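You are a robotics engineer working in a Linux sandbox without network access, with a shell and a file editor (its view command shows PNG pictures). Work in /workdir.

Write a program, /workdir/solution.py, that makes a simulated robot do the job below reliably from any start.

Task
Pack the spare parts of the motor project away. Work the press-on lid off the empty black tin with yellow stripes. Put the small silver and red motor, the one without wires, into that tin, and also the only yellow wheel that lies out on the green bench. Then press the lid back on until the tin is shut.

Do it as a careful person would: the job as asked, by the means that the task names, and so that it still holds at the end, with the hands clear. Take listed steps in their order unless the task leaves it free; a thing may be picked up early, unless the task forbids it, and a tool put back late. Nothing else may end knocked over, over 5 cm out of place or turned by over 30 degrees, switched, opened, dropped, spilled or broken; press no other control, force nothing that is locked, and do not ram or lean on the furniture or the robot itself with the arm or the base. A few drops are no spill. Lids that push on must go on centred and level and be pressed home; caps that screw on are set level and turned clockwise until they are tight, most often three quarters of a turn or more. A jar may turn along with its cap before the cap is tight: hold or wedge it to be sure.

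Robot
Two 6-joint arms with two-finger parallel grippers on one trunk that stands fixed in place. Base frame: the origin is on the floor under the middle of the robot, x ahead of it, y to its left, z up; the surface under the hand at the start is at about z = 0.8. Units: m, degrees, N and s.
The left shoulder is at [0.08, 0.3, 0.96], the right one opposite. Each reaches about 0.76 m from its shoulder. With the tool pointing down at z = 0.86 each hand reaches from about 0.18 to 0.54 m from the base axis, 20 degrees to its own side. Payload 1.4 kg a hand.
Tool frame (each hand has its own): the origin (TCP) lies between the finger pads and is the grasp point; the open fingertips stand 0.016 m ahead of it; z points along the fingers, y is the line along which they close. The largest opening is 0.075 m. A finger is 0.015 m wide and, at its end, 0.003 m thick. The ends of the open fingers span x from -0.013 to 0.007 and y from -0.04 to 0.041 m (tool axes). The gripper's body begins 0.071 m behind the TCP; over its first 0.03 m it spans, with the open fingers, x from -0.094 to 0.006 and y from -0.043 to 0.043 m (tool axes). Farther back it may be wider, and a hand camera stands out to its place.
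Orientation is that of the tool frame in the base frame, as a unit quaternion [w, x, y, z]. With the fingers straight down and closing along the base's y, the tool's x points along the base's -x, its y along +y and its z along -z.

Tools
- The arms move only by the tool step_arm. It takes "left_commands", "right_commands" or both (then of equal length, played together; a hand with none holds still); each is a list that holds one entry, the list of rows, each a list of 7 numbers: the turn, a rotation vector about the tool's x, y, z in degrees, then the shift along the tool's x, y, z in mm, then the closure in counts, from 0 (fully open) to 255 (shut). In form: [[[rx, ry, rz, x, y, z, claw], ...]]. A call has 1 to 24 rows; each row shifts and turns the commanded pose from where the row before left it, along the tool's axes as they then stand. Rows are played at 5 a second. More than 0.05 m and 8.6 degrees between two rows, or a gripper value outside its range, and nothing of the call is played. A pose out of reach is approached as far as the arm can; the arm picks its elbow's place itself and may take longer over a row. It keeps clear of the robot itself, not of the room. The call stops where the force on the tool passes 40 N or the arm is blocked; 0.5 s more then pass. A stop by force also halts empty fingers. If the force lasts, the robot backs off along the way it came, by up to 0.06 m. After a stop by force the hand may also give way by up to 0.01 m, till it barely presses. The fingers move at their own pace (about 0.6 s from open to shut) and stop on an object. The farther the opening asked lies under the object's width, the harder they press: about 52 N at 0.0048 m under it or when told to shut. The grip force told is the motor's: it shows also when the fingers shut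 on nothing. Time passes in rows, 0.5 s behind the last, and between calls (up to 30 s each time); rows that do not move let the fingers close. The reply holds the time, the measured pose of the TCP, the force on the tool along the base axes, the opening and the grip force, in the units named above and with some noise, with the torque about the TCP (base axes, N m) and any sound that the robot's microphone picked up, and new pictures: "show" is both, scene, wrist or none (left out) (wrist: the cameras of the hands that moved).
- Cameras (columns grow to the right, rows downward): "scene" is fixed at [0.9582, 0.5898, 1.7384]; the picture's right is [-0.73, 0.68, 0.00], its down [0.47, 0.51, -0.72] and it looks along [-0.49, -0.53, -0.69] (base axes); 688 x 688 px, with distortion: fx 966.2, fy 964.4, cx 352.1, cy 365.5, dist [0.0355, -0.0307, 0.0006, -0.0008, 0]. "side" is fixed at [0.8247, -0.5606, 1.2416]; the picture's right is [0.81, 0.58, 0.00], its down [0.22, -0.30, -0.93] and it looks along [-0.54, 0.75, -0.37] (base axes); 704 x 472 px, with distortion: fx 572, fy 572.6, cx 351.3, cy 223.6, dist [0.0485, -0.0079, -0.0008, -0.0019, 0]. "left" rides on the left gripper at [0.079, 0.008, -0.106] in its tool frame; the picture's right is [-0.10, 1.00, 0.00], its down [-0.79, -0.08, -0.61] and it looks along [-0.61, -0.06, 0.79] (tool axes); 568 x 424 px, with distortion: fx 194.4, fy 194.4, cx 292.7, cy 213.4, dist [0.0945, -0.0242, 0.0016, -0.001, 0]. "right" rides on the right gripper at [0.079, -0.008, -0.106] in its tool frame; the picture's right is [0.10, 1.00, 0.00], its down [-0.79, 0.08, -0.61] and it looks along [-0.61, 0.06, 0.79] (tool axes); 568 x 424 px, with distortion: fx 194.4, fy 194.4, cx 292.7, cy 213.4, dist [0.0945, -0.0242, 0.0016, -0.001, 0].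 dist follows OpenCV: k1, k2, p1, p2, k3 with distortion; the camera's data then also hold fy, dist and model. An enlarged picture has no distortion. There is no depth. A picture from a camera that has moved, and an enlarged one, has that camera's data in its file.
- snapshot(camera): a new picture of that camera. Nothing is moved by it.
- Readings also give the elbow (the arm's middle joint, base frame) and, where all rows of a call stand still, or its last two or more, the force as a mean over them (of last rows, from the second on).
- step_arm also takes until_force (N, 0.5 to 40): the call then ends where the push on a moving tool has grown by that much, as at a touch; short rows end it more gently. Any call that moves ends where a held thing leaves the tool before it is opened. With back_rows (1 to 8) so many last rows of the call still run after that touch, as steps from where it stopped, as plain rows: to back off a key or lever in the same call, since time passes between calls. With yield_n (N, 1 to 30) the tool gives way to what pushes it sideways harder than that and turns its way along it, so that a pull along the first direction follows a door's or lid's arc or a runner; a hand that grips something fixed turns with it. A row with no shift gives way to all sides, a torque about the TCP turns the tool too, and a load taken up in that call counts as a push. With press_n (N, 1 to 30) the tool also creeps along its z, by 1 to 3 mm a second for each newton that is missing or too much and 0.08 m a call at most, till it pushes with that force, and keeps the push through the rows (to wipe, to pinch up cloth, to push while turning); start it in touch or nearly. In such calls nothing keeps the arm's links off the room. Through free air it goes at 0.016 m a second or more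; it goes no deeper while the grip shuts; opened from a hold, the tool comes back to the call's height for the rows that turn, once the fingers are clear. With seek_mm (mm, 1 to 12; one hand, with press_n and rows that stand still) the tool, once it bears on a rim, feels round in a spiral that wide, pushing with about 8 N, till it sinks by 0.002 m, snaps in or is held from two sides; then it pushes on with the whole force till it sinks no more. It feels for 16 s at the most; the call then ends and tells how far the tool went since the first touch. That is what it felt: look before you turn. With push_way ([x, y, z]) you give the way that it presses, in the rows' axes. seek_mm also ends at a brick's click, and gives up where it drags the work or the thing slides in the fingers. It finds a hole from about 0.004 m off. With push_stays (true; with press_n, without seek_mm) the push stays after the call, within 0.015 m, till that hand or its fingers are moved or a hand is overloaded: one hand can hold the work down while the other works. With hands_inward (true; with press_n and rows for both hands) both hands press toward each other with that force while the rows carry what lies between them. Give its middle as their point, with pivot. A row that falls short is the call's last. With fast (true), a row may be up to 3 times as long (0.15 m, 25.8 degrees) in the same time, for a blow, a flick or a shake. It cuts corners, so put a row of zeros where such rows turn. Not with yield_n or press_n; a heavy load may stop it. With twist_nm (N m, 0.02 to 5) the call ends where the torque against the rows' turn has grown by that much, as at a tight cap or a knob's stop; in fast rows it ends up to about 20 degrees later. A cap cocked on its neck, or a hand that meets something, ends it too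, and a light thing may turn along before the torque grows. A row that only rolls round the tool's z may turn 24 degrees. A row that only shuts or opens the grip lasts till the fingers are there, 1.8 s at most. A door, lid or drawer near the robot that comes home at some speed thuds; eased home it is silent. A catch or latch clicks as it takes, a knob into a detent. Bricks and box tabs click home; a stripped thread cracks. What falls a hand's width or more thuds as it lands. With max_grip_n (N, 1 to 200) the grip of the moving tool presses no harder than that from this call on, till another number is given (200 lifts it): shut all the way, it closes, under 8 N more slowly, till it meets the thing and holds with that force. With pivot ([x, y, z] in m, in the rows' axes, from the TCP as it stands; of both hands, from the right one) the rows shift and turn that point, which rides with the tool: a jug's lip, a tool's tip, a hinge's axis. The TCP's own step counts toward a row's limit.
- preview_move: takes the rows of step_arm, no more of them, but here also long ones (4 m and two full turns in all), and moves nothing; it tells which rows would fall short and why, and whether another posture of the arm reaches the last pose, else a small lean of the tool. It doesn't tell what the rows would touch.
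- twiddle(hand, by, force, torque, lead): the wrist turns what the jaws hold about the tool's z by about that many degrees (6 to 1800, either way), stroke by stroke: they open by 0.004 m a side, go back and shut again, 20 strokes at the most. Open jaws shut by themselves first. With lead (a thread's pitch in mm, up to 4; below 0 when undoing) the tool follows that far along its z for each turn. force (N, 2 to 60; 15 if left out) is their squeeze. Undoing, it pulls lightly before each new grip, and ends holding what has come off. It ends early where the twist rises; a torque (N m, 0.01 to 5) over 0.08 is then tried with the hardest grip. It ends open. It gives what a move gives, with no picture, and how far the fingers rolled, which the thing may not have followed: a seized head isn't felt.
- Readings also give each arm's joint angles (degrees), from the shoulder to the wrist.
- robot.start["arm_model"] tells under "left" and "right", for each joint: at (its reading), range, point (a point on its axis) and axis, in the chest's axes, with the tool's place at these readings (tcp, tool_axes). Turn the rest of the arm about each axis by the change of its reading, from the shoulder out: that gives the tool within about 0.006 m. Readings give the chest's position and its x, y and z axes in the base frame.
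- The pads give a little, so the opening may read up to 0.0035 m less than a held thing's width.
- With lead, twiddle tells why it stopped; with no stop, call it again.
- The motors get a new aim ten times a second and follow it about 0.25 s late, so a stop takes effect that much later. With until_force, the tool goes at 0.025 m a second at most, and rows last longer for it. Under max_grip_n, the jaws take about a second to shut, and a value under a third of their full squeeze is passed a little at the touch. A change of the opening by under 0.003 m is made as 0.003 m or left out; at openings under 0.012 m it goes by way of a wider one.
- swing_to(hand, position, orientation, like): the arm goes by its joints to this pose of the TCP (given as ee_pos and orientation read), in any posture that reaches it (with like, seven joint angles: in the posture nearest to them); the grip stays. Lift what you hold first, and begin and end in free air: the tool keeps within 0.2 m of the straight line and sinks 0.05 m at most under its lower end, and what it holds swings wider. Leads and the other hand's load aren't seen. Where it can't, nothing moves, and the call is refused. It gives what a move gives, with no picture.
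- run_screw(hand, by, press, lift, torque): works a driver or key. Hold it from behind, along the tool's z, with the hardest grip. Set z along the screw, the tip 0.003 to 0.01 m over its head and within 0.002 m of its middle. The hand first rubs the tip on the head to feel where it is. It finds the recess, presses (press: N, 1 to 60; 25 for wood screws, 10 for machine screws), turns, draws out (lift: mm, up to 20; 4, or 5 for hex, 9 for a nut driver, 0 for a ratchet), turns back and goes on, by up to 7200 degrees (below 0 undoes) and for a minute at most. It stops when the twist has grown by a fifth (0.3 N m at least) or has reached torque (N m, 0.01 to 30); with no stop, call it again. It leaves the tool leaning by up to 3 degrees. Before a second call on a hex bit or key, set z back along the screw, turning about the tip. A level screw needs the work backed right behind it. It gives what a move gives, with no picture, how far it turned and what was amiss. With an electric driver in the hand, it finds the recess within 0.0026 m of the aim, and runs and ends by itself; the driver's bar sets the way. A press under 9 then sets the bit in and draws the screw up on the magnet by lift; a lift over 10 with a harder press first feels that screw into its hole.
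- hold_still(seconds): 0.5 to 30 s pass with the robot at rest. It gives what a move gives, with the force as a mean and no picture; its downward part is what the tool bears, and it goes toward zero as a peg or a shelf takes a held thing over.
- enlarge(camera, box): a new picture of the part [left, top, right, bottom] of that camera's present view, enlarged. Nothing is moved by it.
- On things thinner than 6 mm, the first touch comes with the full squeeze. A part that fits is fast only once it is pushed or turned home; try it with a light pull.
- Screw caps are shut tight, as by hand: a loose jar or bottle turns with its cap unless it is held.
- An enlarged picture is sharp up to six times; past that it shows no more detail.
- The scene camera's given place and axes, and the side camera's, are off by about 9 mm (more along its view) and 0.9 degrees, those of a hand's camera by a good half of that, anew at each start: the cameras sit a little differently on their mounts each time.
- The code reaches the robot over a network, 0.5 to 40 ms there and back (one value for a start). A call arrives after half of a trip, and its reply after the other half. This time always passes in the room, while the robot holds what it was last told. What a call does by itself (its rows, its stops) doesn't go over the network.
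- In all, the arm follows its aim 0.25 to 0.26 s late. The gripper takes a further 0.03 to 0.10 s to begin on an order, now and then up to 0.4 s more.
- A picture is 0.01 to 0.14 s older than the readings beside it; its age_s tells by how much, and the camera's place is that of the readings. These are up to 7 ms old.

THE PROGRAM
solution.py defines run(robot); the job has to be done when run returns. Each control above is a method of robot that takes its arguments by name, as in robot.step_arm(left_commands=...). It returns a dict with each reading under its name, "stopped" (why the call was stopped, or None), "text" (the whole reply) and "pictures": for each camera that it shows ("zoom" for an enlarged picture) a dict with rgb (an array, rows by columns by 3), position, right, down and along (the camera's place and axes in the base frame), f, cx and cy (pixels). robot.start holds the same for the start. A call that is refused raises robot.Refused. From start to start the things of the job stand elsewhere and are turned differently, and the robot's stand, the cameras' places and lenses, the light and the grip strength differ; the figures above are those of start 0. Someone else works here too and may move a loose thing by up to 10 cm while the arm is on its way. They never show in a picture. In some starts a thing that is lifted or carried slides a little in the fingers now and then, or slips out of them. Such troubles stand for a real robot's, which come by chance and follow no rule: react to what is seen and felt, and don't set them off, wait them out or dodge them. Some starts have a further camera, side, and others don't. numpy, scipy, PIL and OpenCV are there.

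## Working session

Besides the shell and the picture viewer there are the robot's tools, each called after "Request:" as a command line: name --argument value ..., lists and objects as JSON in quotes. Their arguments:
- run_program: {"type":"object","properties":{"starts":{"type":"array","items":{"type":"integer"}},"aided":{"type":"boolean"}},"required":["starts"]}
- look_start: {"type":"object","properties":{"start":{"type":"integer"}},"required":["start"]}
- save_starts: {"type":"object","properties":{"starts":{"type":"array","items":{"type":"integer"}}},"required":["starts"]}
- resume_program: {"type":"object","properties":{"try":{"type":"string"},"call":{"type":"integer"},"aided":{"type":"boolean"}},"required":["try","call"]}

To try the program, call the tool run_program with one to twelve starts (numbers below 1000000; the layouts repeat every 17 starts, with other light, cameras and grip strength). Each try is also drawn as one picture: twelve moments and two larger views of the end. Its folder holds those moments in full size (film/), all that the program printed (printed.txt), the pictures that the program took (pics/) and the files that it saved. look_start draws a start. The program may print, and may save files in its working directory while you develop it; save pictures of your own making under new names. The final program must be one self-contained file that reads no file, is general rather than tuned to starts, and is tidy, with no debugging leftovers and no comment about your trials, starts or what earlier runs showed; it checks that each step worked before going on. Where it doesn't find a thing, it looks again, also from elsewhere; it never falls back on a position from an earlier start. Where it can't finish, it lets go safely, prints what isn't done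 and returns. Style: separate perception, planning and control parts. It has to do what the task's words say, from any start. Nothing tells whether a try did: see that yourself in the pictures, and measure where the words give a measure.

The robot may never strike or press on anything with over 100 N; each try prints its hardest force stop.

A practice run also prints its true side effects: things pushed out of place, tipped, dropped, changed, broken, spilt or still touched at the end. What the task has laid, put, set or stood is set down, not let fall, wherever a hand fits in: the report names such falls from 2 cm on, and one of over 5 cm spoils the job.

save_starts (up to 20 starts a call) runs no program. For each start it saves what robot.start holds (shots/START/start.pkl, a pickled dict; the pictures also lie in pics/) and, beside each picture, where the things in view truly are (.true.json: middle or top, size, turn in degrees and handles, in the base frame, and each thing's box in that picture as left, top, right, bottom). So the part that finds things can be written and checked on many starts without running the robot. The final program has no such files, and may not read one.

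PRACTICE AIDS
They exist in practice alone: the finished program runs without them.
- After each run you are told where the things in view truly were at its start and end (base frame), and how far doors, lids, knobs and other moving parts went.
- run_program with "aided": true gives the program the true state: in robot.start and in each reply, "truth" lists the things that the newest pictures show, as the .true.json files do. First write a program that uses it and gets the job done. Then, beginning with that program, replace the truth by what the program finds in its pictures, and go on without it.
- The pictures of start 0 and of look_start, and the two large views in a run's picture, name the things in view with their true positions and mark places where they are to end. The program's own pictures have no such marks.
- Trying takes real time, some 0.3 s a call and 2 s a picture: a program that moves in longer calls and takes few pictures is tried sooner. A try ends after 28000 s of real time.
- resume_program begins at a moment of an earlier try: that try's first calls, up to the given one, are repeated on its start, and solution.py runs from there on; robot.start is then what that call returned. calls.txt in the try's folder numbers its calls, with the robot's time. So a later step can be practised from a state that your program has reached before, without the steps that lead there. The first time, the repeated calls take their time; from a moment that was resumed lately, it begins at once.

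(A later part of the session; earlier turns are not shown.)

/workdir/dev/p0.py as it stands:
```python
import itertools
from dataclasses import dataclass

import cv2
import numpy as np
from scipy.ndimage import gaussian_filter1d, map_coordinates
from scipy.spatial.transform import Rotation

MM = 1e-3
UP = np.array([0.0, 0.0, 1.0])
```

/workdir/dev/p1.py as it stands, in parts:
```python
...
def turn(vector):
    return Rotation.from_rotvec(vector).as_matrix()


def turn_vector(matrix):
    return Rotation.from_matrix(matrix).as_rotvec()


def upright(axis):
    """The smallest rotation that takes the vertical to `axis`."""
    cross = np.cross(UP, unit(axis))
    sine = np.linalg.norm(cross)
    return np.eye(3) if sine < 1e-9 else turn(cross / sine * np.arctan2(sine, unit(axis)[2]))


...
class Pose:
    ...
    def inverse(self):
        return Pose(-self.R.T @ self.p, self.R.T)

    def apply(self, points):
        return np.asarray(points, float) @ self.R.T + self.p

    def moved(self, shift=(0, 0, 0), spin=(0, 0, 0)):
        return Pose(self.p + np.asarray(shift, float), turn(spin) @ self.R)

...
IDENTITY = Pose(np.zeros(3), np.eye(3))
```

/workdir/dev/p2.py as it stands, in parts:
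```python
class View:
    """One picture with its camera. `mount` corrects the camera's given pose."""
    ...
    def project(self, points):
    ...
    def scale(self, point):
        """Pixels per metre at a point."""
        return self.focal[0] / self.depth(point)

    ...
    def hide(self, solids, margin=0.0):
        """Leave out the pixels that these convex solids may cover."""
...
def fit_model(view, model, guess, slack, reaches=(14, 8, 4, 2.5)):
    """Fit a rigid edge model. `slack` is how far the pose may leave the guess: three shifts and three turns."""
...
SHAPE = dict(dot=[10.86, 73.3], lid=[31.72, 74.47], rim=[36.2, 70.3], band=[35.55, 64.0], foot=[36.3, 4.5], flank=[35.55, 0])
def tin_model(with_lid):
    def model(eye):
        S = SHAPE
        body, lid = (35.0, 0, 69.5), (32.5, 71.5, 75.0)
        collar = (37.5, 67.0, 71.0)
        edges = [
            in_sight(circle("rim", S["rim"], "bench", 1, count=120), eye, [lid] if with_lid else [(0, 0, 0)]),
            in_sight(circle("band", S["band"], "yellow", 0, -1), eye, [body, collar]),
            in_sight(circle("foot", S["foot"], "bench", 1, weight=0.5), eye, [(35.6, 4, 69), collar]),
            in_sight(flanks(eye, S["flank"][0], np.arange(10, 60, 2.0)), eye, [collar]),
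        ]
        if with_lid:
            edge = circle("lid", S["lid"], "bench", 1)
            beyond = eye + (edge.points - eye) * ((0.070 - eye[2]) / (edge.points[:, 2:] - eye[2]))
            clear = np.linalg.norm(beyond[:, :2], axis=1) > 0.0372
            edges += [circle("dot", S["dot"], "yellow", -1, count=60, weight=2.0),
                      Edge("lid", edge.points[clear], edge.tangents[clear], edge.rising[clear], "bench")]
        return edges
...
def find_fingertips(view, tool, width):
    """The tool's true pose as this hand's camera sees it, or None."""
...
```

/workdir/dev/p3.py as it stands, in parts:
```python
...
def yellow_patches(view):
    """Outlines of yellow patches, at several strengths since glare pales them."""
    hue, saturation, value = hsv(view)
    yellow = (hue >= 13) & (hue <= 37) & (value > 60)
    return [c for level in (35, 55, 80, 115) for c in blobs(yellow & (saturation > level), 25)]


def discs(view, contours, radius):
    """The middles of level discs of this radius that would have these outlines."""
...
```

View /tmp/a.png

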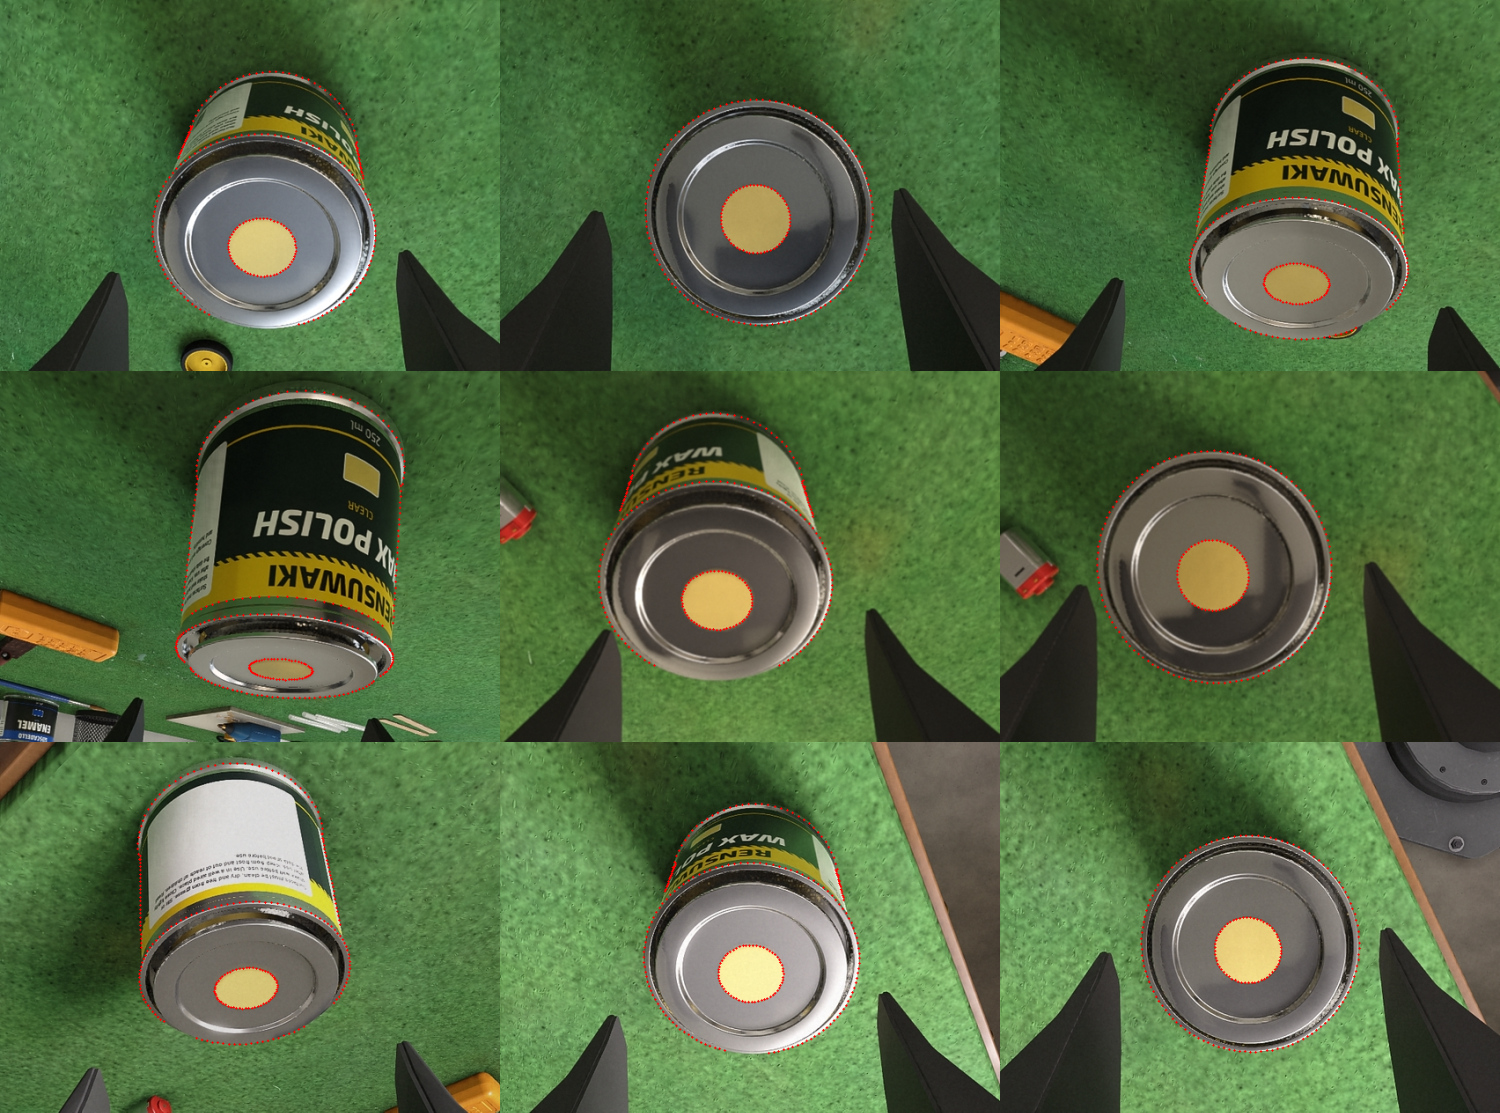

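```bash
cd /workdir; sed -i 's/^SHAPE = .*/SHAPE = dict(dot=[10.86, 73.32], lid=[31.7, 74.5], rim=[36.2, 70.3], band=[35.55, 65.1], foot=[36.33, 5.0], flank=[35.6, 0])/; s/0, -1), eye, \[body, collar\])/0, -1), eye, [body, (36.9, 67.0, 71.0)])/' dev/p2.py
cat > dev/c0.py <<'E'
import pickle
np.set_printoptions(precision=2, suppress=True, linewidth=200)
def tool_axes(yaw,tilt):
    return Rotation.from_euler('yz',[-tilt,yaw],degrees=True).as_matrix()@np.diag([-1.,1,-1])
def truth(r,name):
    for t in r.get('truth',[]):
        if t['name']==name: return t
def tr(r): return [(t['name'][:5],t['centre'],t.get('tilt')) for t in r.get('truth',[]) if t['name'] in('lid','empty wax polish tin')]
def rows_between(a,b,claw,n):
    rv=turn_vector(a.R.T@b.R)/n; rows=[]; R=a.R
    for i in range(n):
        rows.append([*map(float,np.degrees(rv)),*map(float,R.T@(b.p-a.p)/n/MM),int(claw)]); R=R@turn(rv)
    return rows
def nrows(a,b,step=0.03,ang=6): return int(max(1,np.ceil(np.linalg.norm(a.p-b.p)/step),np.ceil(np.degrees(np.linalg.norm(turn_vector(a.R.T@b.R)))/ang)))
class Arm:
    def __init__(s,robot,h):
        s.robot=robot; s.h=h; s.r=robot.start; s.cmd=s.pose; s.claw=0; s.mount=IDENTITY
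        s.pic=robot.start['pictures'][h] if h in robot.start.get('pictures',{}) else robot.snapshot(camera=h)['pictures'][h]
        s.cam=s.pose.inverse()@View(s.pic).pose
    @property
    def pose(s):
        q=s.r[s.h+'_orientation']; return Pose(np.array(s.r[s.h+'_ee_pos'],float),Rotation.from_quat([*q[1:],q[0]]).as_matrix())
    @property
    def width(s): return s.r[s.h+'_width']
    @property
    def force(s): return np.array(s.r.get(s.h+'_mean force',s.r[s.h+'_ft_force']))
    def go(s,t,claw=None,hold=0,step=0.03,**k):
        if claw is not None: s.claw=claw
        rows=rows_between(s.cmd,t,s.claw,nrows(s.cmd,t,step))+[[0]*6+[s.claw]]*hold
        while rows:
            s.r=s.robot.step_arm(**{s.h+'_commands':[rows[:24]]},**k); rows=rows[24:]
            if s.r['stopped']: print('STOP',s.r['stopped']); s.cmd=s.pose; return s.r
        s.cmd=t; return s.r
    def settle(s,t,tol=0.0007,n=10,verbose=False):
        for i in range(n):
            e=t.p-s.pose.p; rv=turn_vector(t.R@s.pose.R.T)
            if verbose: print('   ',e/MM,np.degrees(rv))
            if np.abs(e).max()<tol and np.abs(rv).max()<0.012: break
            c=s.cmd.moved(e,rv*0.8); c.p=t.p+np.clip(c.p-t.p,-0.011,0.011)
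            s.go(c)
        return i
    def to(s,t,**k):
        s.go(Pose(t.p+(s.cmd.p-s.pose.p)*0.5,t.R)); return s.settle(t,**k)
    def zoom(s,P,half):
        v=View(s.pic); v.pose=s.pose@s.cam; u=v.project(P); r=half*v.scale(P)*np.array([1.33,1])
        lo=np.clip(u-r,0,v.size-2*r); pic=s.robot.enlarge(camera=s.h,box=[int(x) for x in (*lo,*(lo+2*r))])['pictures']['zoom']
        return View(pic,s.mount)
    def calibrate(s):
        for k in range(4):
            s.mount=IDENTITY; v=s.zoom(s.pose.apply([0.006,0,0.005]),0.04); f=find_fingertips(v,s.pose,s.width)
            if f: s.mount=v.pose.inverse()@s.pose@f.pose.inverse()@v.pose; return
            s.go(s.cmd.moved([0,0,0.025]))
        raise Exception('calib')
    def see_tin(s,guess,lid=True,half=0.06,slack=0.07):
        v=s.zoom(guess.apply([0,0,0.045]),half)
        v.hide([s.pose.apply(c) for c in finger_solids(s.width)],0.001)
        if lid:
            c=discs(v,yellow_patches(v),SHAPE['dot'][0]*MM); top=guess.apply([0,0,.0733]); c=[x for x in c if np.linalg.norm(x-top)<0.04]
            if c: guess=guess.moved(min(c,key=lambda x:np.linalg.norm(x-top))-top)
        f=fit_model(v,tin_model(lid),guess,[0.02]*3+[slack,slack,1e-4],(20,12,7,4,2.5)); s.view=v; s.fit=f
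        return f.pose
def finger_solids(w):
    out=[]
    for sg in (-1,1):
        out.append(np.array([[x,sg*(w/MM/2+y),16-d] for d,xs,ys in ((0,(6,-5),(0,2.7)),(24,(6,-31),(0,7)),(43,(6,-51),(0,14)),(62,(6,-72),(0,21))) for x in xs for y in ys])*MM)
    return out
def at_tin(tin,yaw,tilt,point,where):
    R=upright(tin.axis)@tool_axes(yaw,tilt)
    return Pose(Pose(tin.p,upright(tin.axis)).apply(np.array(where)*MM)-R@(np.array(point)*MM),R)
E
cat > dev/e6.py <<'E'
def run(robot):
    T=np.array(truth(robot.start,'empty wax polish tin')['centre']); tin=Pose(np.array([T[0],T[1],0.8]),np.eye(3))
    A=Arm(robot,'left'); A.calibrate(); yaw=-55; tip=[0,0,16]
    A.go(A.cmd.moved([0,0,0.05]))
    A.go(at_tin(tin,yaw,0,tip,[0,0,120])); tin=A.see_tin(tin)
    A.to(at_tin(tin,yaw,0,tip,[0,0,90])); tin=A.see_tin(tin)
    A.to(at_tin(tin,yaw,0,tip,[0,0,81]),verbose=True); tin=A.see_tin(tin)
    for z in (77,75.5,74.5,73.5,72.5,71.5,70.5,69,67,64,60):
        n=A.to(at_tin(tin,yaw,0,tip,[0,0,z]),tol=0.0005)
        tin=A.see_tin(tin); rel=tin.inverse()@A.pose
        a=[rel.apply(np.array([0,s*33,16])*MM)/MM for s in(-1,1)]
        r=A.go(A.cmd,85,hold=4,max_grip_n=12); w=A.width
        tin=A.see_tin(tin); rel=tin.inverse()@A.pose
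        print(z,n,'tips z',a[0][2].round(2),a[1][2].round(2),'xy',rel.apply([0,0,.016])/MM,'w',w,r['left_finger_force'],A.force)
        A.go(A.cmd,0,hold=2)
    A.go(A.cmd.moved([0,0,0.05]))
E
cat dev/p0.py dev/p1.py dev/p2.py dev/p3.py dev/c0.py dev/e6.py > solution.py
```

```text
(no output)
```

Request:
run_program --starts '[4]' --aided true

```text
start 4: the program ran to its end; ended at 113 s after 137 calls; force stops 0; side effects: none; picture: runs/008_start4/film.png
truly, at the start (base frame, m): empty wax polish tin middle [0.389, 0.058, 0.835], turned 91.0 degrees; spare motor middle [0.415, -0.152, 0.808], turned -90.0 degrees; push-on toy wheel middle [0.403, 0.174, 0.803], turned -45.0 degrees; red spare motor shaft middle [0.415, -0.171, 0.807], turned to 0.0 degrees (shut 0.0, open 360.0); white motor lead middle [0.564, -0.252, 0.809]; lolly stick middle [0.503, 0.425, 0.801], turned -92.0 degrees; blue motor lead middle [0.583, -0.256, 0.809]; wood offcut middle [0.53, -0.44, 0.805], turned -75.0 degrees; wired motor middle [0.575, -0.223, 0.808], turned 90.0 degrees; lolly stick middle [0.525, 0.44, 0.801], turned -87.0 degrees; hot glue stick middle [0.579, 0.381, 0.803], turned -171.0 degrees; hot glue stick middle [0.596, 0.365, 0.803], turned 177.0 degrees; sawn pine block middle [0.6, -0.385, 0.81], turned 5.0 degrees; lid middle [0.389, 0.058, 0.873], turned 91.0 degrees; hot glue stick middle [0.617, 0.37, 0.803], turned 4.0 degrees; wood offcut middle [0.515, -0.53, 0.805], turned -35.0 degrees
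truly, at the end (base frame, m): empty wax polish tin middle [0.386, 0.056, 0.835], turned 93.0 degrees; spare motor middle [0.415, -0.152, 0.808], turned -90.0 degrees; push-on toy wheel middle [0.403, 0.174, 0.803], turned -45.0 degrees; lid middle [0.386, 0.056, 0.873], turned 93.0 degrees; red spare motor shaft middle [0.415, -0.171, 0.807], turned to 0.0 degrees (shut 0.0, open 360.0); white motor lead middle [0.564, -0.252, 0.809]; blue motor lead middle [0.583, -0.256, 0.809]; wood offcut middle [0.53, -0.44, 0.805], turned -75.0 degrees; wired motor middle [0.575, -0.223, 0.808], turned 90.0 degrees; toy phone bottle middle [0.568, -0.003, 0.81], turned 87.0 degrees; sawn pine block middle [0.6, -0.385, 0.81], turned 5.0 degrees; stalked bottle cap middle [0.571, -0.064, 0.81], turned 89.0 degrees; ringed propeller middle [0.569, -0.083, 0.816], turned -90.0 degrees; wood offcut middle [0.515, -0.53, 0.805], turned -35.0 degrees; red push-in terminal middle [0.657, -0.309, 0.809], turned to 0.0 degrees (shut 0.0, open 90.0); black push-in terminal middle [0.657, -0.291, 0.809], turned to 0.0 degrees (shut 0.0, open 90.0)
truly, parts that move: red spare motor shaft turns from 0 (shut) to 360 (open) degrees: 0 at the start, 0 to 0 on the way, 0 at the end; red push-in terminal turns from 0 (shut) to 90 (open) degrees: 0 at the start, 0 to 0 on the way, 0 at the end; black push-in terminal turns from 0 (shut) to 90 (open) degrees: 0 at the start, 0 to 0 on the way, 0 at the end
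    [-0.56  0.81 -1.19] [ 0.25  0.45 -0.23]
    [ 0.54 -0.19 -0.19] [-0.1  -0.02  0.18]
77 9 tips z 77.16 77.46 xy [ 1.49  0.91 76.98] w 0.0513 0.0 [ 1.14 -0.45 -0.3 ]
75.5 9 tips z 75.78 75.89 xy [ 0.41 -0.73 76.1 ] w 0.051 0.1 [ 2.75 -1.88 -0.37]
74.5 7 tips z 75.07 75.14 xy [ 0.02 -0.72 72.19] w 0.051 0.0 [ 2.01 -1.36 -0.07]
73.5 4 tips z 74.16 74.27 xy [ 0.42 -1.86 73.03] w 0.0513 0.0 [ 0.15 -0.39  0.49]
72.5 9 tips z 71.17 71.81 xy [ 0.3   1.88 70.41] w 0.069 12.7 [ 3.06 -2.38  1.52]
71.5 0 tips z 71.27 70.38 xy [ 1.1   0.6  71.28] w 0.069 13.0 [-0.46 -0.29  0.33]
70.5 9 tips z 70.5 69.5 xy [ 0.88  0.54 69.87] w 0.0687 14.3 [ 0.77 -0.62 -0.39]
69 3 tips z 68.7 69.63 xy [ 0.65  1.48 69.29] w 0.069 13.9 [-1.9   1.73 -0.28]
67 6 tips z 66.98 66.29 xy [ 1.02  0.83 66.39] w 0.0705 8.3 [-2.61  2.19 -0.18]
64 9 tips z 63.37 63.27 xy [ 1.09  0.98 63.96] w 0.0705 11.3 [-4.25  2.86 -0.4 ]
60 2 tips z 60.75 60.38 xy [ 1.18  0.86 60.36] w 0.0705 11.1 [-1.34  0.97  0.27]
```

```bash
cd /workdir; head -12 runs/008_start4/printed.txt
```

```text
    [-0.56  0.81 -1.19] [ 0.25  0.45 -0.23]
    [ 0.54 -0.19 -0.19] [-0.1  -0.02  0.18]
77 9 tips z 77.16 77.46 xy [ 1.49  0.91 76.98] w 0.0513 0.0 [ 1.14 -0.45 -0.3 ]
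75.5 9 tips z 75.78 75.89 xy [ 0.41 -0.73 76.1 ] w 0.051 0.1 [ 2.75 -1.88 -0.37]
74.5 7 tips z 75.07 75.14 xy [ 0.02 -0.72 72.19] w 0.051 0.0 [ 2.01 -1.36 -0.07]
73.5 4 tips z 74.16 74.27 xy [ 0.42 -1.86 73.03] w 0.0513 0.0 [ 0.15 -0.39  0.49]
72.5 9 tips z 71.17 71.81 xy [ 0.3   1.88 70.41] w 0.069 12.7 [ 3.06 -2.38  1.52]
71.5 0 tips z 71.27 70.38 xy [ 1.1   0.6  71.28] w 0.069 13.0 [-0.46 -0.29  0.33]
70.5 9 tips z 70.5 69.5 xy [ 0.88  0.54 69.87] w 0.0687 14.3 [ 0.77 -0.62 -0.39]
69 3 tips z 68.7 69.63 xy [ 0.65  1.48 69.29] w 0.069 13.9 [-1.9   1.73 -0.28]
67 6 tips z 66.98 66.29 xy [ 1.02  0.83 66.39] w 0.0705 8.3 [-2.61  2.19 -0.18]
64 9 tips z 63.37 63.27 xy [ 1.09  0.98 63.96] w 0.0705 11.3 [-4.25  2.86 -0.4 ]
```

```bash
cd /workdir; ls; ls dev; cat dev/p0.py dev/p1.py dev/p2.py dev/p3.py
```

```text
dev
pics
runs
shots
solution.py
start0
arm.py
base.py
c0.py
e1.py
e2.py
e3.py
e4.py
e5.py
e6.py
geo.py
ik.py
mont.py
p0.py
p1.py
p2.py
p3.py
s2.py
t_fing.py
t_fing2.py
t_tin.py
vis.py
import itertools
from dataclasses import dataclass

import cv2
import numpy as np
from scipy.ndimage import gaussian_filter1d, map_coordinates
from scipy.spatial.transform import Rotation

MM = 1e-3
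UP = np.array([0.0, 0.0, 1.0])


def unit(v):
    v = np.asarray(v, float)
    return v / np.linalg.norm(v, axis=-1, keepdims=True)


def turn(vector):
    return Rotation.from_rotvec(vector).as_matrix()


def turn_vector(matrix):
    return Rotation.from_matrix(matrix).as_rotvec()


def upright(axis):
    """The smallest rotation that takes the vertical to `axis`."""
    cross = np.cross(UP, unit(axis))
    sine = np.linalg.norm(cross)
    return np.eye(3) if sine < 1e-9 else turn(cross / sine * np.arctan2(sine, unit(axis)[2]))


def heading(yaw):
    return np.array([np.cos(np.radians(yaw)), np.sin(np.radians(yaw)), 0.0])


@dataclass
class Pose:
    p: np.ndarray
    R: np.ndarray

    def __matmul__(self, other):
        return Pose(self.p + self.R @ other.p, self.R @ other.R)

    def inverse(self):
        return Pose(-self.R.T @ self.p, self.R.T)

    def apply(self, points):
        return np.asarray(points, float) @ self.R.T + self.p

    def moved(self, shift=(0, 0, 0), spin=(0, 0, 0)):
        return Pose(self.p + np.asarray(shift, float), turn(spin) @ self.R)

    @property
    def axis(self):
        return self.R[:, 2]

    @property
    def lean(self):
        return np.degrees(np.arccos(np.clip(self.R[2, 2], -1, 1)))


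IDENTITY = Pose(np.zeros(3), np.eye(3))


class View:
    """One picture with its camera. `mount` corrects the camera's given pose."""

    def __init__(self, picture, mount=IDENTITY):
        axes = np.column_stack([picture["right"], picture["down"], picture["along"]])
        self.pose = Pose(np.array(picture["position"], float), Rotation.from_matrix(axes).as_matrix()) @ mount
        self.focal = np.array([picture["f"], picture.get("fy", picture["f"])])
        self.centre = np.array([picture["cx"], picture["cy"]])
        self.dist = np.asarray(picture.get("dist", np.zeros(5)), float)
        self.rgb = picture["rgb"]
        self.size = np.array(self.rgb.shape[1::-1])
        self.hidden = np.zeros(self.rgb.shape[:2], np.uint8)
        red, green, blue = cv2.split(cv2.GaussianBlur(self.rgb.astype(np.float32), (0, 0), 0.8))
        total = red + green + blue + 45
        self.maps = {
            "bench": np.clip((green - np.maximum(red, blue)) / total, 0, 0.2) / 0.2,
            "yellow": (red - blue) / 100,
            "light": total / 500,
        }

    def depth(self, points):
        return (np.asarray(points, float) - self.pose.p) @ self.pose.axis

    def project(self, points):
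        local = (np.asarray(points, float) - self.pose.p) @ self.pose.R
        depth = np.maximum(local[..., 2], 1e-3)
        x, y = local[..., 0] / depth, local[..., 1] / depth
        k1, k2, p1, p2, _ = self.dist
        r2 = np.minimum(x * x + y * y, 4.0)
        k = 1 + k1 * r2 + k2 * r2 * r2
        bent = [x * k + 2 * p1 * x * y + p2 * (r2 + 2 * x * x), y * k + p1 * (r2 + 2 * y * y) + 2 * p2 * x * y]
        return np.stack(bent, -1) * self.focal + self.centre

    def ray(self, pixels):
        """Directions in the base frame, scaled to unit depth."""
        flat = (np.asarray(pixels, float).reshape(-1, 1, 2) - self.centre) / self.focal
        xy = cv2.undistortPoints(flat, np.eye(3), self.dist).reshape(np.shape(pixels))
        return np.concatenate([xy, np.ones_like(xy[..., :1])], -1) @ self.pose.R.T

    def on_plane(self, pixels, point, normal=UP):
        rays = self.ray(pixels)
        return self.pose.p + rays * ((point - self.pose.p) @ normal / (rays @ normal))[..., None]

    def scale(self, point):
        """Pixels per metre at a point."""
        return self.focal[0] / self.depth(point)

    def shows(self, pixels, margin=2):
        inside = np.all((pixels > margin) & (pixels < self.size - 1 - margin), -1)
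        column, row = np.moveaxis(np.clip(pixels, 0, self.size - 1).astype(int), -1, 0)
        return inside & (self.hidden[row, column] == 0)

    def sample(self, name, pixels):
        return map_coordinates(self.maps[name], [pixels[..., 1], pixels[..., 0]], order=1, mode="nearest")

    def hide(self, solids, margin=0.0):
        """Leave out the pixels that these convex solids may cover."""
        for corners in solids:
            corners = corners[self.depth(corners) > 0.01]
            if len(corners) > 2:
                hull = cv2.convexHull(np.clip(self.project(corners), -2e4, 2e4).astype(np.int32))
                cv2.fillConvexPoly(self.hidden, hull, 1)
                width = min(2 * margin * self.scale(corners.mean(0)), 200)
                cv2.polylines(self.hidden, [hull], True, 1, max(1, int(width)))


@dataclass
class Edge:
    """A model edge: points, their tangents, and the way in which the named map rises (or falls) across it."""
    name: str
    points: np.ndarray
    tangents: np.ndarray
    rising: np.ndarray
    channel: str
    weight: float = 1.0


@dataclass
class Fit:
    pose: Pose
    support: dict

    def share(self, *names):
        """The share of these edges' points that were found where the model has them."""
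        found = np.concatenate([self.support.get(name, np.zeros(0)) for name in names])
        return found.mean() if len(found) >= 8 else 0.0


def find_edge(view, pose, edge, reach):
    """Search across a model edge; gives its points, their image normals, where they were found, and how clearly."""
    points = pose.apply(edge.points)
    pixels = view.project(points)
    along = unit(view.project(pose.apply(edge.points + edge.tangents * 1e-4)) - pixels + 1e-12)
    normals = along[:, ::-1] * [1, -1]
    side = np.sum(normals * (view.project(pose.apply(edge.points + edge.rising * 1e-4)) - pixels), 1)
    normals *= np.where(side < 0, -1, 1)[:, None]
    keep = view.shows(pixels)
    pixels, normals, along = pixels[keep], normals[keep], along[keep]
    steps = np.arange(-int(reach) - 4, int(reach) + 4.1, 0.5)
    line = pixels[:, None] + steps[None, :, None] * normals[:, None]
    profile = np.mean([view.sample(edge.channel, line + k * along[:, None]) for k in (-1.5, 0, 1.5)], 0)
    slope = gaussian_filter1d(profile, 2.0, axis=1, order=1, mode="nearest") * 2
    score = slope * view.shows(line) * np.exp(-0.5 * (steps / (reach + 1)) ** 2) * (np.abs(steps) <= reach)
    rows, best = np.arange(len(pixels)), np.clip(score.argmax(1), 1, len(steps) - 2)
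    before, peak, after = (slope[rows, best + k] for k in (-1, 0, 1))
    fine = np.clip(0.5 * (before - after) / np.minimum(before - 2 * peak + after, -1e-9), -1, 1)
    found = pixels + (steps[best] + 0.5 * fine)[:, None] * normals
    clarity = np.clip(peak / 0.05 - 0.3, 0, 1) * (score[rows, best] > 0)
    return edge.points[keep], normals, found, clarity


def fit_model(view, model, guess, slack, reaches=(14, 8, 4, 2.5)):
    """Fit a rigid edge model. `slack` is how far the pose may leave the guess: three shifts and three turns."""
    state, nudges, support = np.zeros(6), np.eye(6) * 1e-5, {}
    for reach in reaches:
        pose = guess.moved(state[:3], state[3:])
        edges = [e for e in model(pose.inverse().apply(view.pose.p)) if len(e.points)]
        matches = [find_edge(view, pose, e, reach) for e in edges]
        if sum(len(m[0]) for m in matches) < 12:
            return Fit(pose, {})
        points, normals, found, clarity = (np.concatenate(part) for part in zip(*matches))
        trust = clarity * np.concatenate([np.full(len(m[0]), e.weight) for e, m in zip(edges, matches)])

        def misfit(x):
            return np.sum((view.project(guess.moved(x[:3], x[3:]).apply(points)) - found) * normals, 1)

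        for spread in np.geomspace(reach, max(reach / 4, 0.6), 5):
            error = misfit(state)
            jacobian = np.column_stack([(misfit(state + d) - error) / 1e-5 for d in nudges])
            weights = trust / (1 + (error / spread) ** 2) ** 2 / (spread + 1) ** 2
            prior = 1 / np.square(slack)
            normal_matrix = jacobian.T @ (jacobian * weights[:, None]) + np.diag(prior)
            state -= np.linalg.solve(normal_matrix, jacobian.T @ (weights * error) + prior * state)
        good = (np.abs(misfit(state)) < 1.3) & (clarity > 0.2)
        parts = np.split(good, np.cumsum([len(m[0]) for m in matches])[:-1])
        support = {e.name: part for e, part in zip(edges, parts)}
    return Fit(guess.moved(state[:3], state[3:]), support)


def circle(name, size, channel, radial, axial=0.0, count=90, weight=1.0):
    """A level circle of (radius, height) in mm; the map rises `radial` outward and `axial` upward."""
    out = np.array([heading(a) for a in np.arange(count) * 360 / count])
    return Edge(name, (out * size[0] + UP * size[1]) * MM, np.cross(UP, out), out * radial + UP * axial, channel, weight)


def in_sight(edge, eye, cylinders):
    """The part of an edge that no upright cylinder (radius, bottom, top in mm) hides from the eye."""
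    keep = np.ones(len(edge.points), bool)
    way = eye - edge.points
    for radius, bottom, top in np.array(cylinders) * MM:
        ends = np.sort((np.array([bottom, top]) - edge.points[:, 2:]) / (way[:, 2:] + 1e-12), 1)
        low, high = np.clip(ends, 0, 1).T
        nearest = -np.sum(edge.points[:, :2] * way[:, :2], 1) / np.sum(way[:, :2] ** 2, 1)
        passing = edge.points[:, :2] + np.clip(nearest, low, high)[:, None] * way[:, :2]
        keep &= (high <= low) | (np.linalg.norm(passing, axis=1) > radius)
    return Edge(edge.name, edge.points[keep], edge.tangents[keep], edge.rising[keep], edge.channel, edge.weight)


def flanks(eye, radius, heights):
    """The two straight outlines of an upright cylinder."""
    distance = np.hypot(*eye[:2]) / MM
    spread = np.degrees(np.arccos(min(radius / distance, 1.0)))
    towards = np.degrees(np.arctan2(eye[1], eye[0]))
    out = np.array([heading(towards + s * spread) for s in (-1, 1) for _ in heights])
    points = (out * radius + np.outer(np.tile(heights, 2), UP)) * MM
    return Edge("flank", points, np.tile(UP, (len(out), 1)), out, "bench", 0.5)


SHAPE = dict(dot=[10.86, 73.32], lid=[31.7, 74.5], rim=[36.2, 70.3], band=[35.55, 65.1], foot=[36.33, 5.0], flank=[35.6, 0])


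def tin_model(with_lid):
    def model(eye):
        S = SHAPE
        body, lid = (35.0, 0, 69.5), (32.5, 71.5, 75.0)
        collar = (37.5, 67.0, 71.0)
        edges = [
            in_sight(circle("rim", S["rim"], "bench", 1, count=120), eye, [lid] if with_lid else [(0, 0, 0)]),
            in_sight(circle("band", S["band"], "yellow", 0, -1), eye, [body, (36.9, 67.0, 71.0)]),
            in_sight(circle("foot", S["foot"], "bench", 1, weight=0.5), eye, [(35.6, 4, 69), collar]),
            in_sight(flanks(eye, S["flank"][0], np.arange(10, 60, 2.0)), eye, [collar]),
        ]
        if with_lid:
            edge = circle("lid", S["lid"], "bench", 1)
            beyond = eye + (edge.points - eye) * ((0.070 - eye[2]) / (edge.points[:, 2:] - eye[2]))
            clear = np.linalg.norm(beyond[:, :2], axis=1) > 0.0372
            edges += [circle("dot", S["dot"], "yellow", -1, count=60, weight=2.0),
                      Edge("lid", edge.points[clear], edge.tangents[clear], edge.rising[clear], "bench")]
        return edges
    return model


FINGER = dict(thick=2.67, slope=0.18, apex=15.6)


def finger_model(width):
    def model(_eye):
        back = np.arange(2.0, 20.0, 0.75)
        F = FINGER
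        edges = []
        for name, side in (("minus", -1), ("plus", 1)):
            outer = np.column_stack([np.full(len(back), 6.0), side * (width / MM / 2 + F["thick"] + F["slope"] * back), 16 - back])
            edges.append(Edge(name, outer * MM, np.tile([0, side * F["slope"], -1.0], (len(back), 1)),
                              np.tile([0, side, 0.0], (len(back), 1)), "bench"))
            apex = np.array([[6.0, side * (width / MM / 2 + y), F["apex"]] for y in np.linspace(1.3, 1.9, 8)])
            edges.append(Edge(name + " tip", apex * MM, np.tile([0, 1.0, 0], (8, 1)), np.tile(UP, (8, 1)), "bench"))
        return edges
    return model


def find_fingertips(view, tool, width):
    """The tool's true pose as this hand's camera sees it, or None."""
    model, scale = finger_model(width), view.scale(tool.p)
    grid = np.stack(np.meshgrid(*[np.arange(-45, 46)] * 2), -1).reshape(-1, 2)
    rays = []
    for side in (-1, 1):
        y = side * (width / MM / 2 + np.array([1.6, 2.0, 2.4, 2.8, 3.5, 1.6, 3.8, 4.4, 5.0, 6.2, -1.0]))
        z = [14.8, 13.0, 10.0, 6.0, 0.0, 17.2, 15.0, 11.0, 7.0, 0.0, 16.5]
        probes = view.project(tool.apply(np.column_stack([np.full(11, 6.0), y, z]) * MM))
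        bench = np.minimum(view.sample("bench", probes[None] + grid[:, None]), 0.6)
        best = np.argmax(bench @ [-2, -1, -1, -1, -1, 2, 1, 1, 1, 0.5, 0.5])
        rays.append(unit(view.ray(probes[0] + grid[best])))
    across = tool.R[:, 1]
    feet = [ray / np.linalg.norm(ray - across * (ray @ across)) for ray in rays]
    distance = (width + 3.2 * MM) / max((feet[1] - feet[0]) @ across, 1e-3)
    middle = view.pose.p + distance * (feet[0] + feet[1]) / 2
    guess = Pose(middle - tool.R @ np.array([6.0, 0, 14.8]) * MM, tool.R)
    fit = fit_model(view, model, guess, [0.01] * 3 + [0.005] * 3, (7, 4, 2.5))
    trusted = all(fit.share(name) > 0.6 for name in ("minus", "plus", "minus tip", "plus tip"))
    return fit if trusted and np.linalg.norm(fit.pose.p - tool.p) < 0.02 else None


def blobs(mask, least=12):
    """The outer contours of a mask's patches, as float pixel arrays."""
    contours, _ = cv2.findContours(mask.astype(np.uint8), cv2.RETR_EXTERNAL, cv2.CHAIN_APPROX_NONE)
    return [c[:, 0].astype(np.float32) for c in contours if len(c) >= 8 and cv2.contourArea(c) >= least]


def hsv(view):
    return cv2.split(cv2.cvtColor(cv2.GaussianBlur(view.rgb, (0, 0), 0.7), cv2.COLOR_RGB2HSV))


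def yellow_patches(view):
    """Outlines of yellow patches, at several strengths since glare pales them."""
    hue, saturation, value = hsv(view)
    yellow = (hue >= 13) & (hue <= 37) & (value > 60)
    return [c for level in (35, 55, 80, 115) for c in blobs(yellow & (saturation > level), 25)]


def discs(view, contours, radius):
    """The middles of level discs of this radius that would have these outlines."""
    found = []
    for contour in contours:
        middle = view.pose.p + view.ray(contour.mean(0)) * 0.1
        flat = view.on_plane(contour, middle)[:, :2].astype(np.float32)
        if view.ray(contour)[:, 2].max() > -0.1:
            continue
        centre, axes, _ = cv2.fitEllipse(flat * 1000)
        filled = cv2.contourArea(flat * 1000) / (np.pi / 4 * axes[0] * axes[1] + 1e-9)
        if min(axes) > 0.7 * max(axes) and 0.9 < filled < 1.1:
            seen = np.array([centre[0] * MM, centre[1] * MM, middle[2]])
            across = unit(np.cross(UP, seen - view.pose.p) + 1e-9)[:2]
            breadth = np.ptp(flat @ across) + 0.5 / view.scale(middle)
            found.append(view.pose.p + (seen - view.pose.p) * 2 * radius / breadth)
    return found
```

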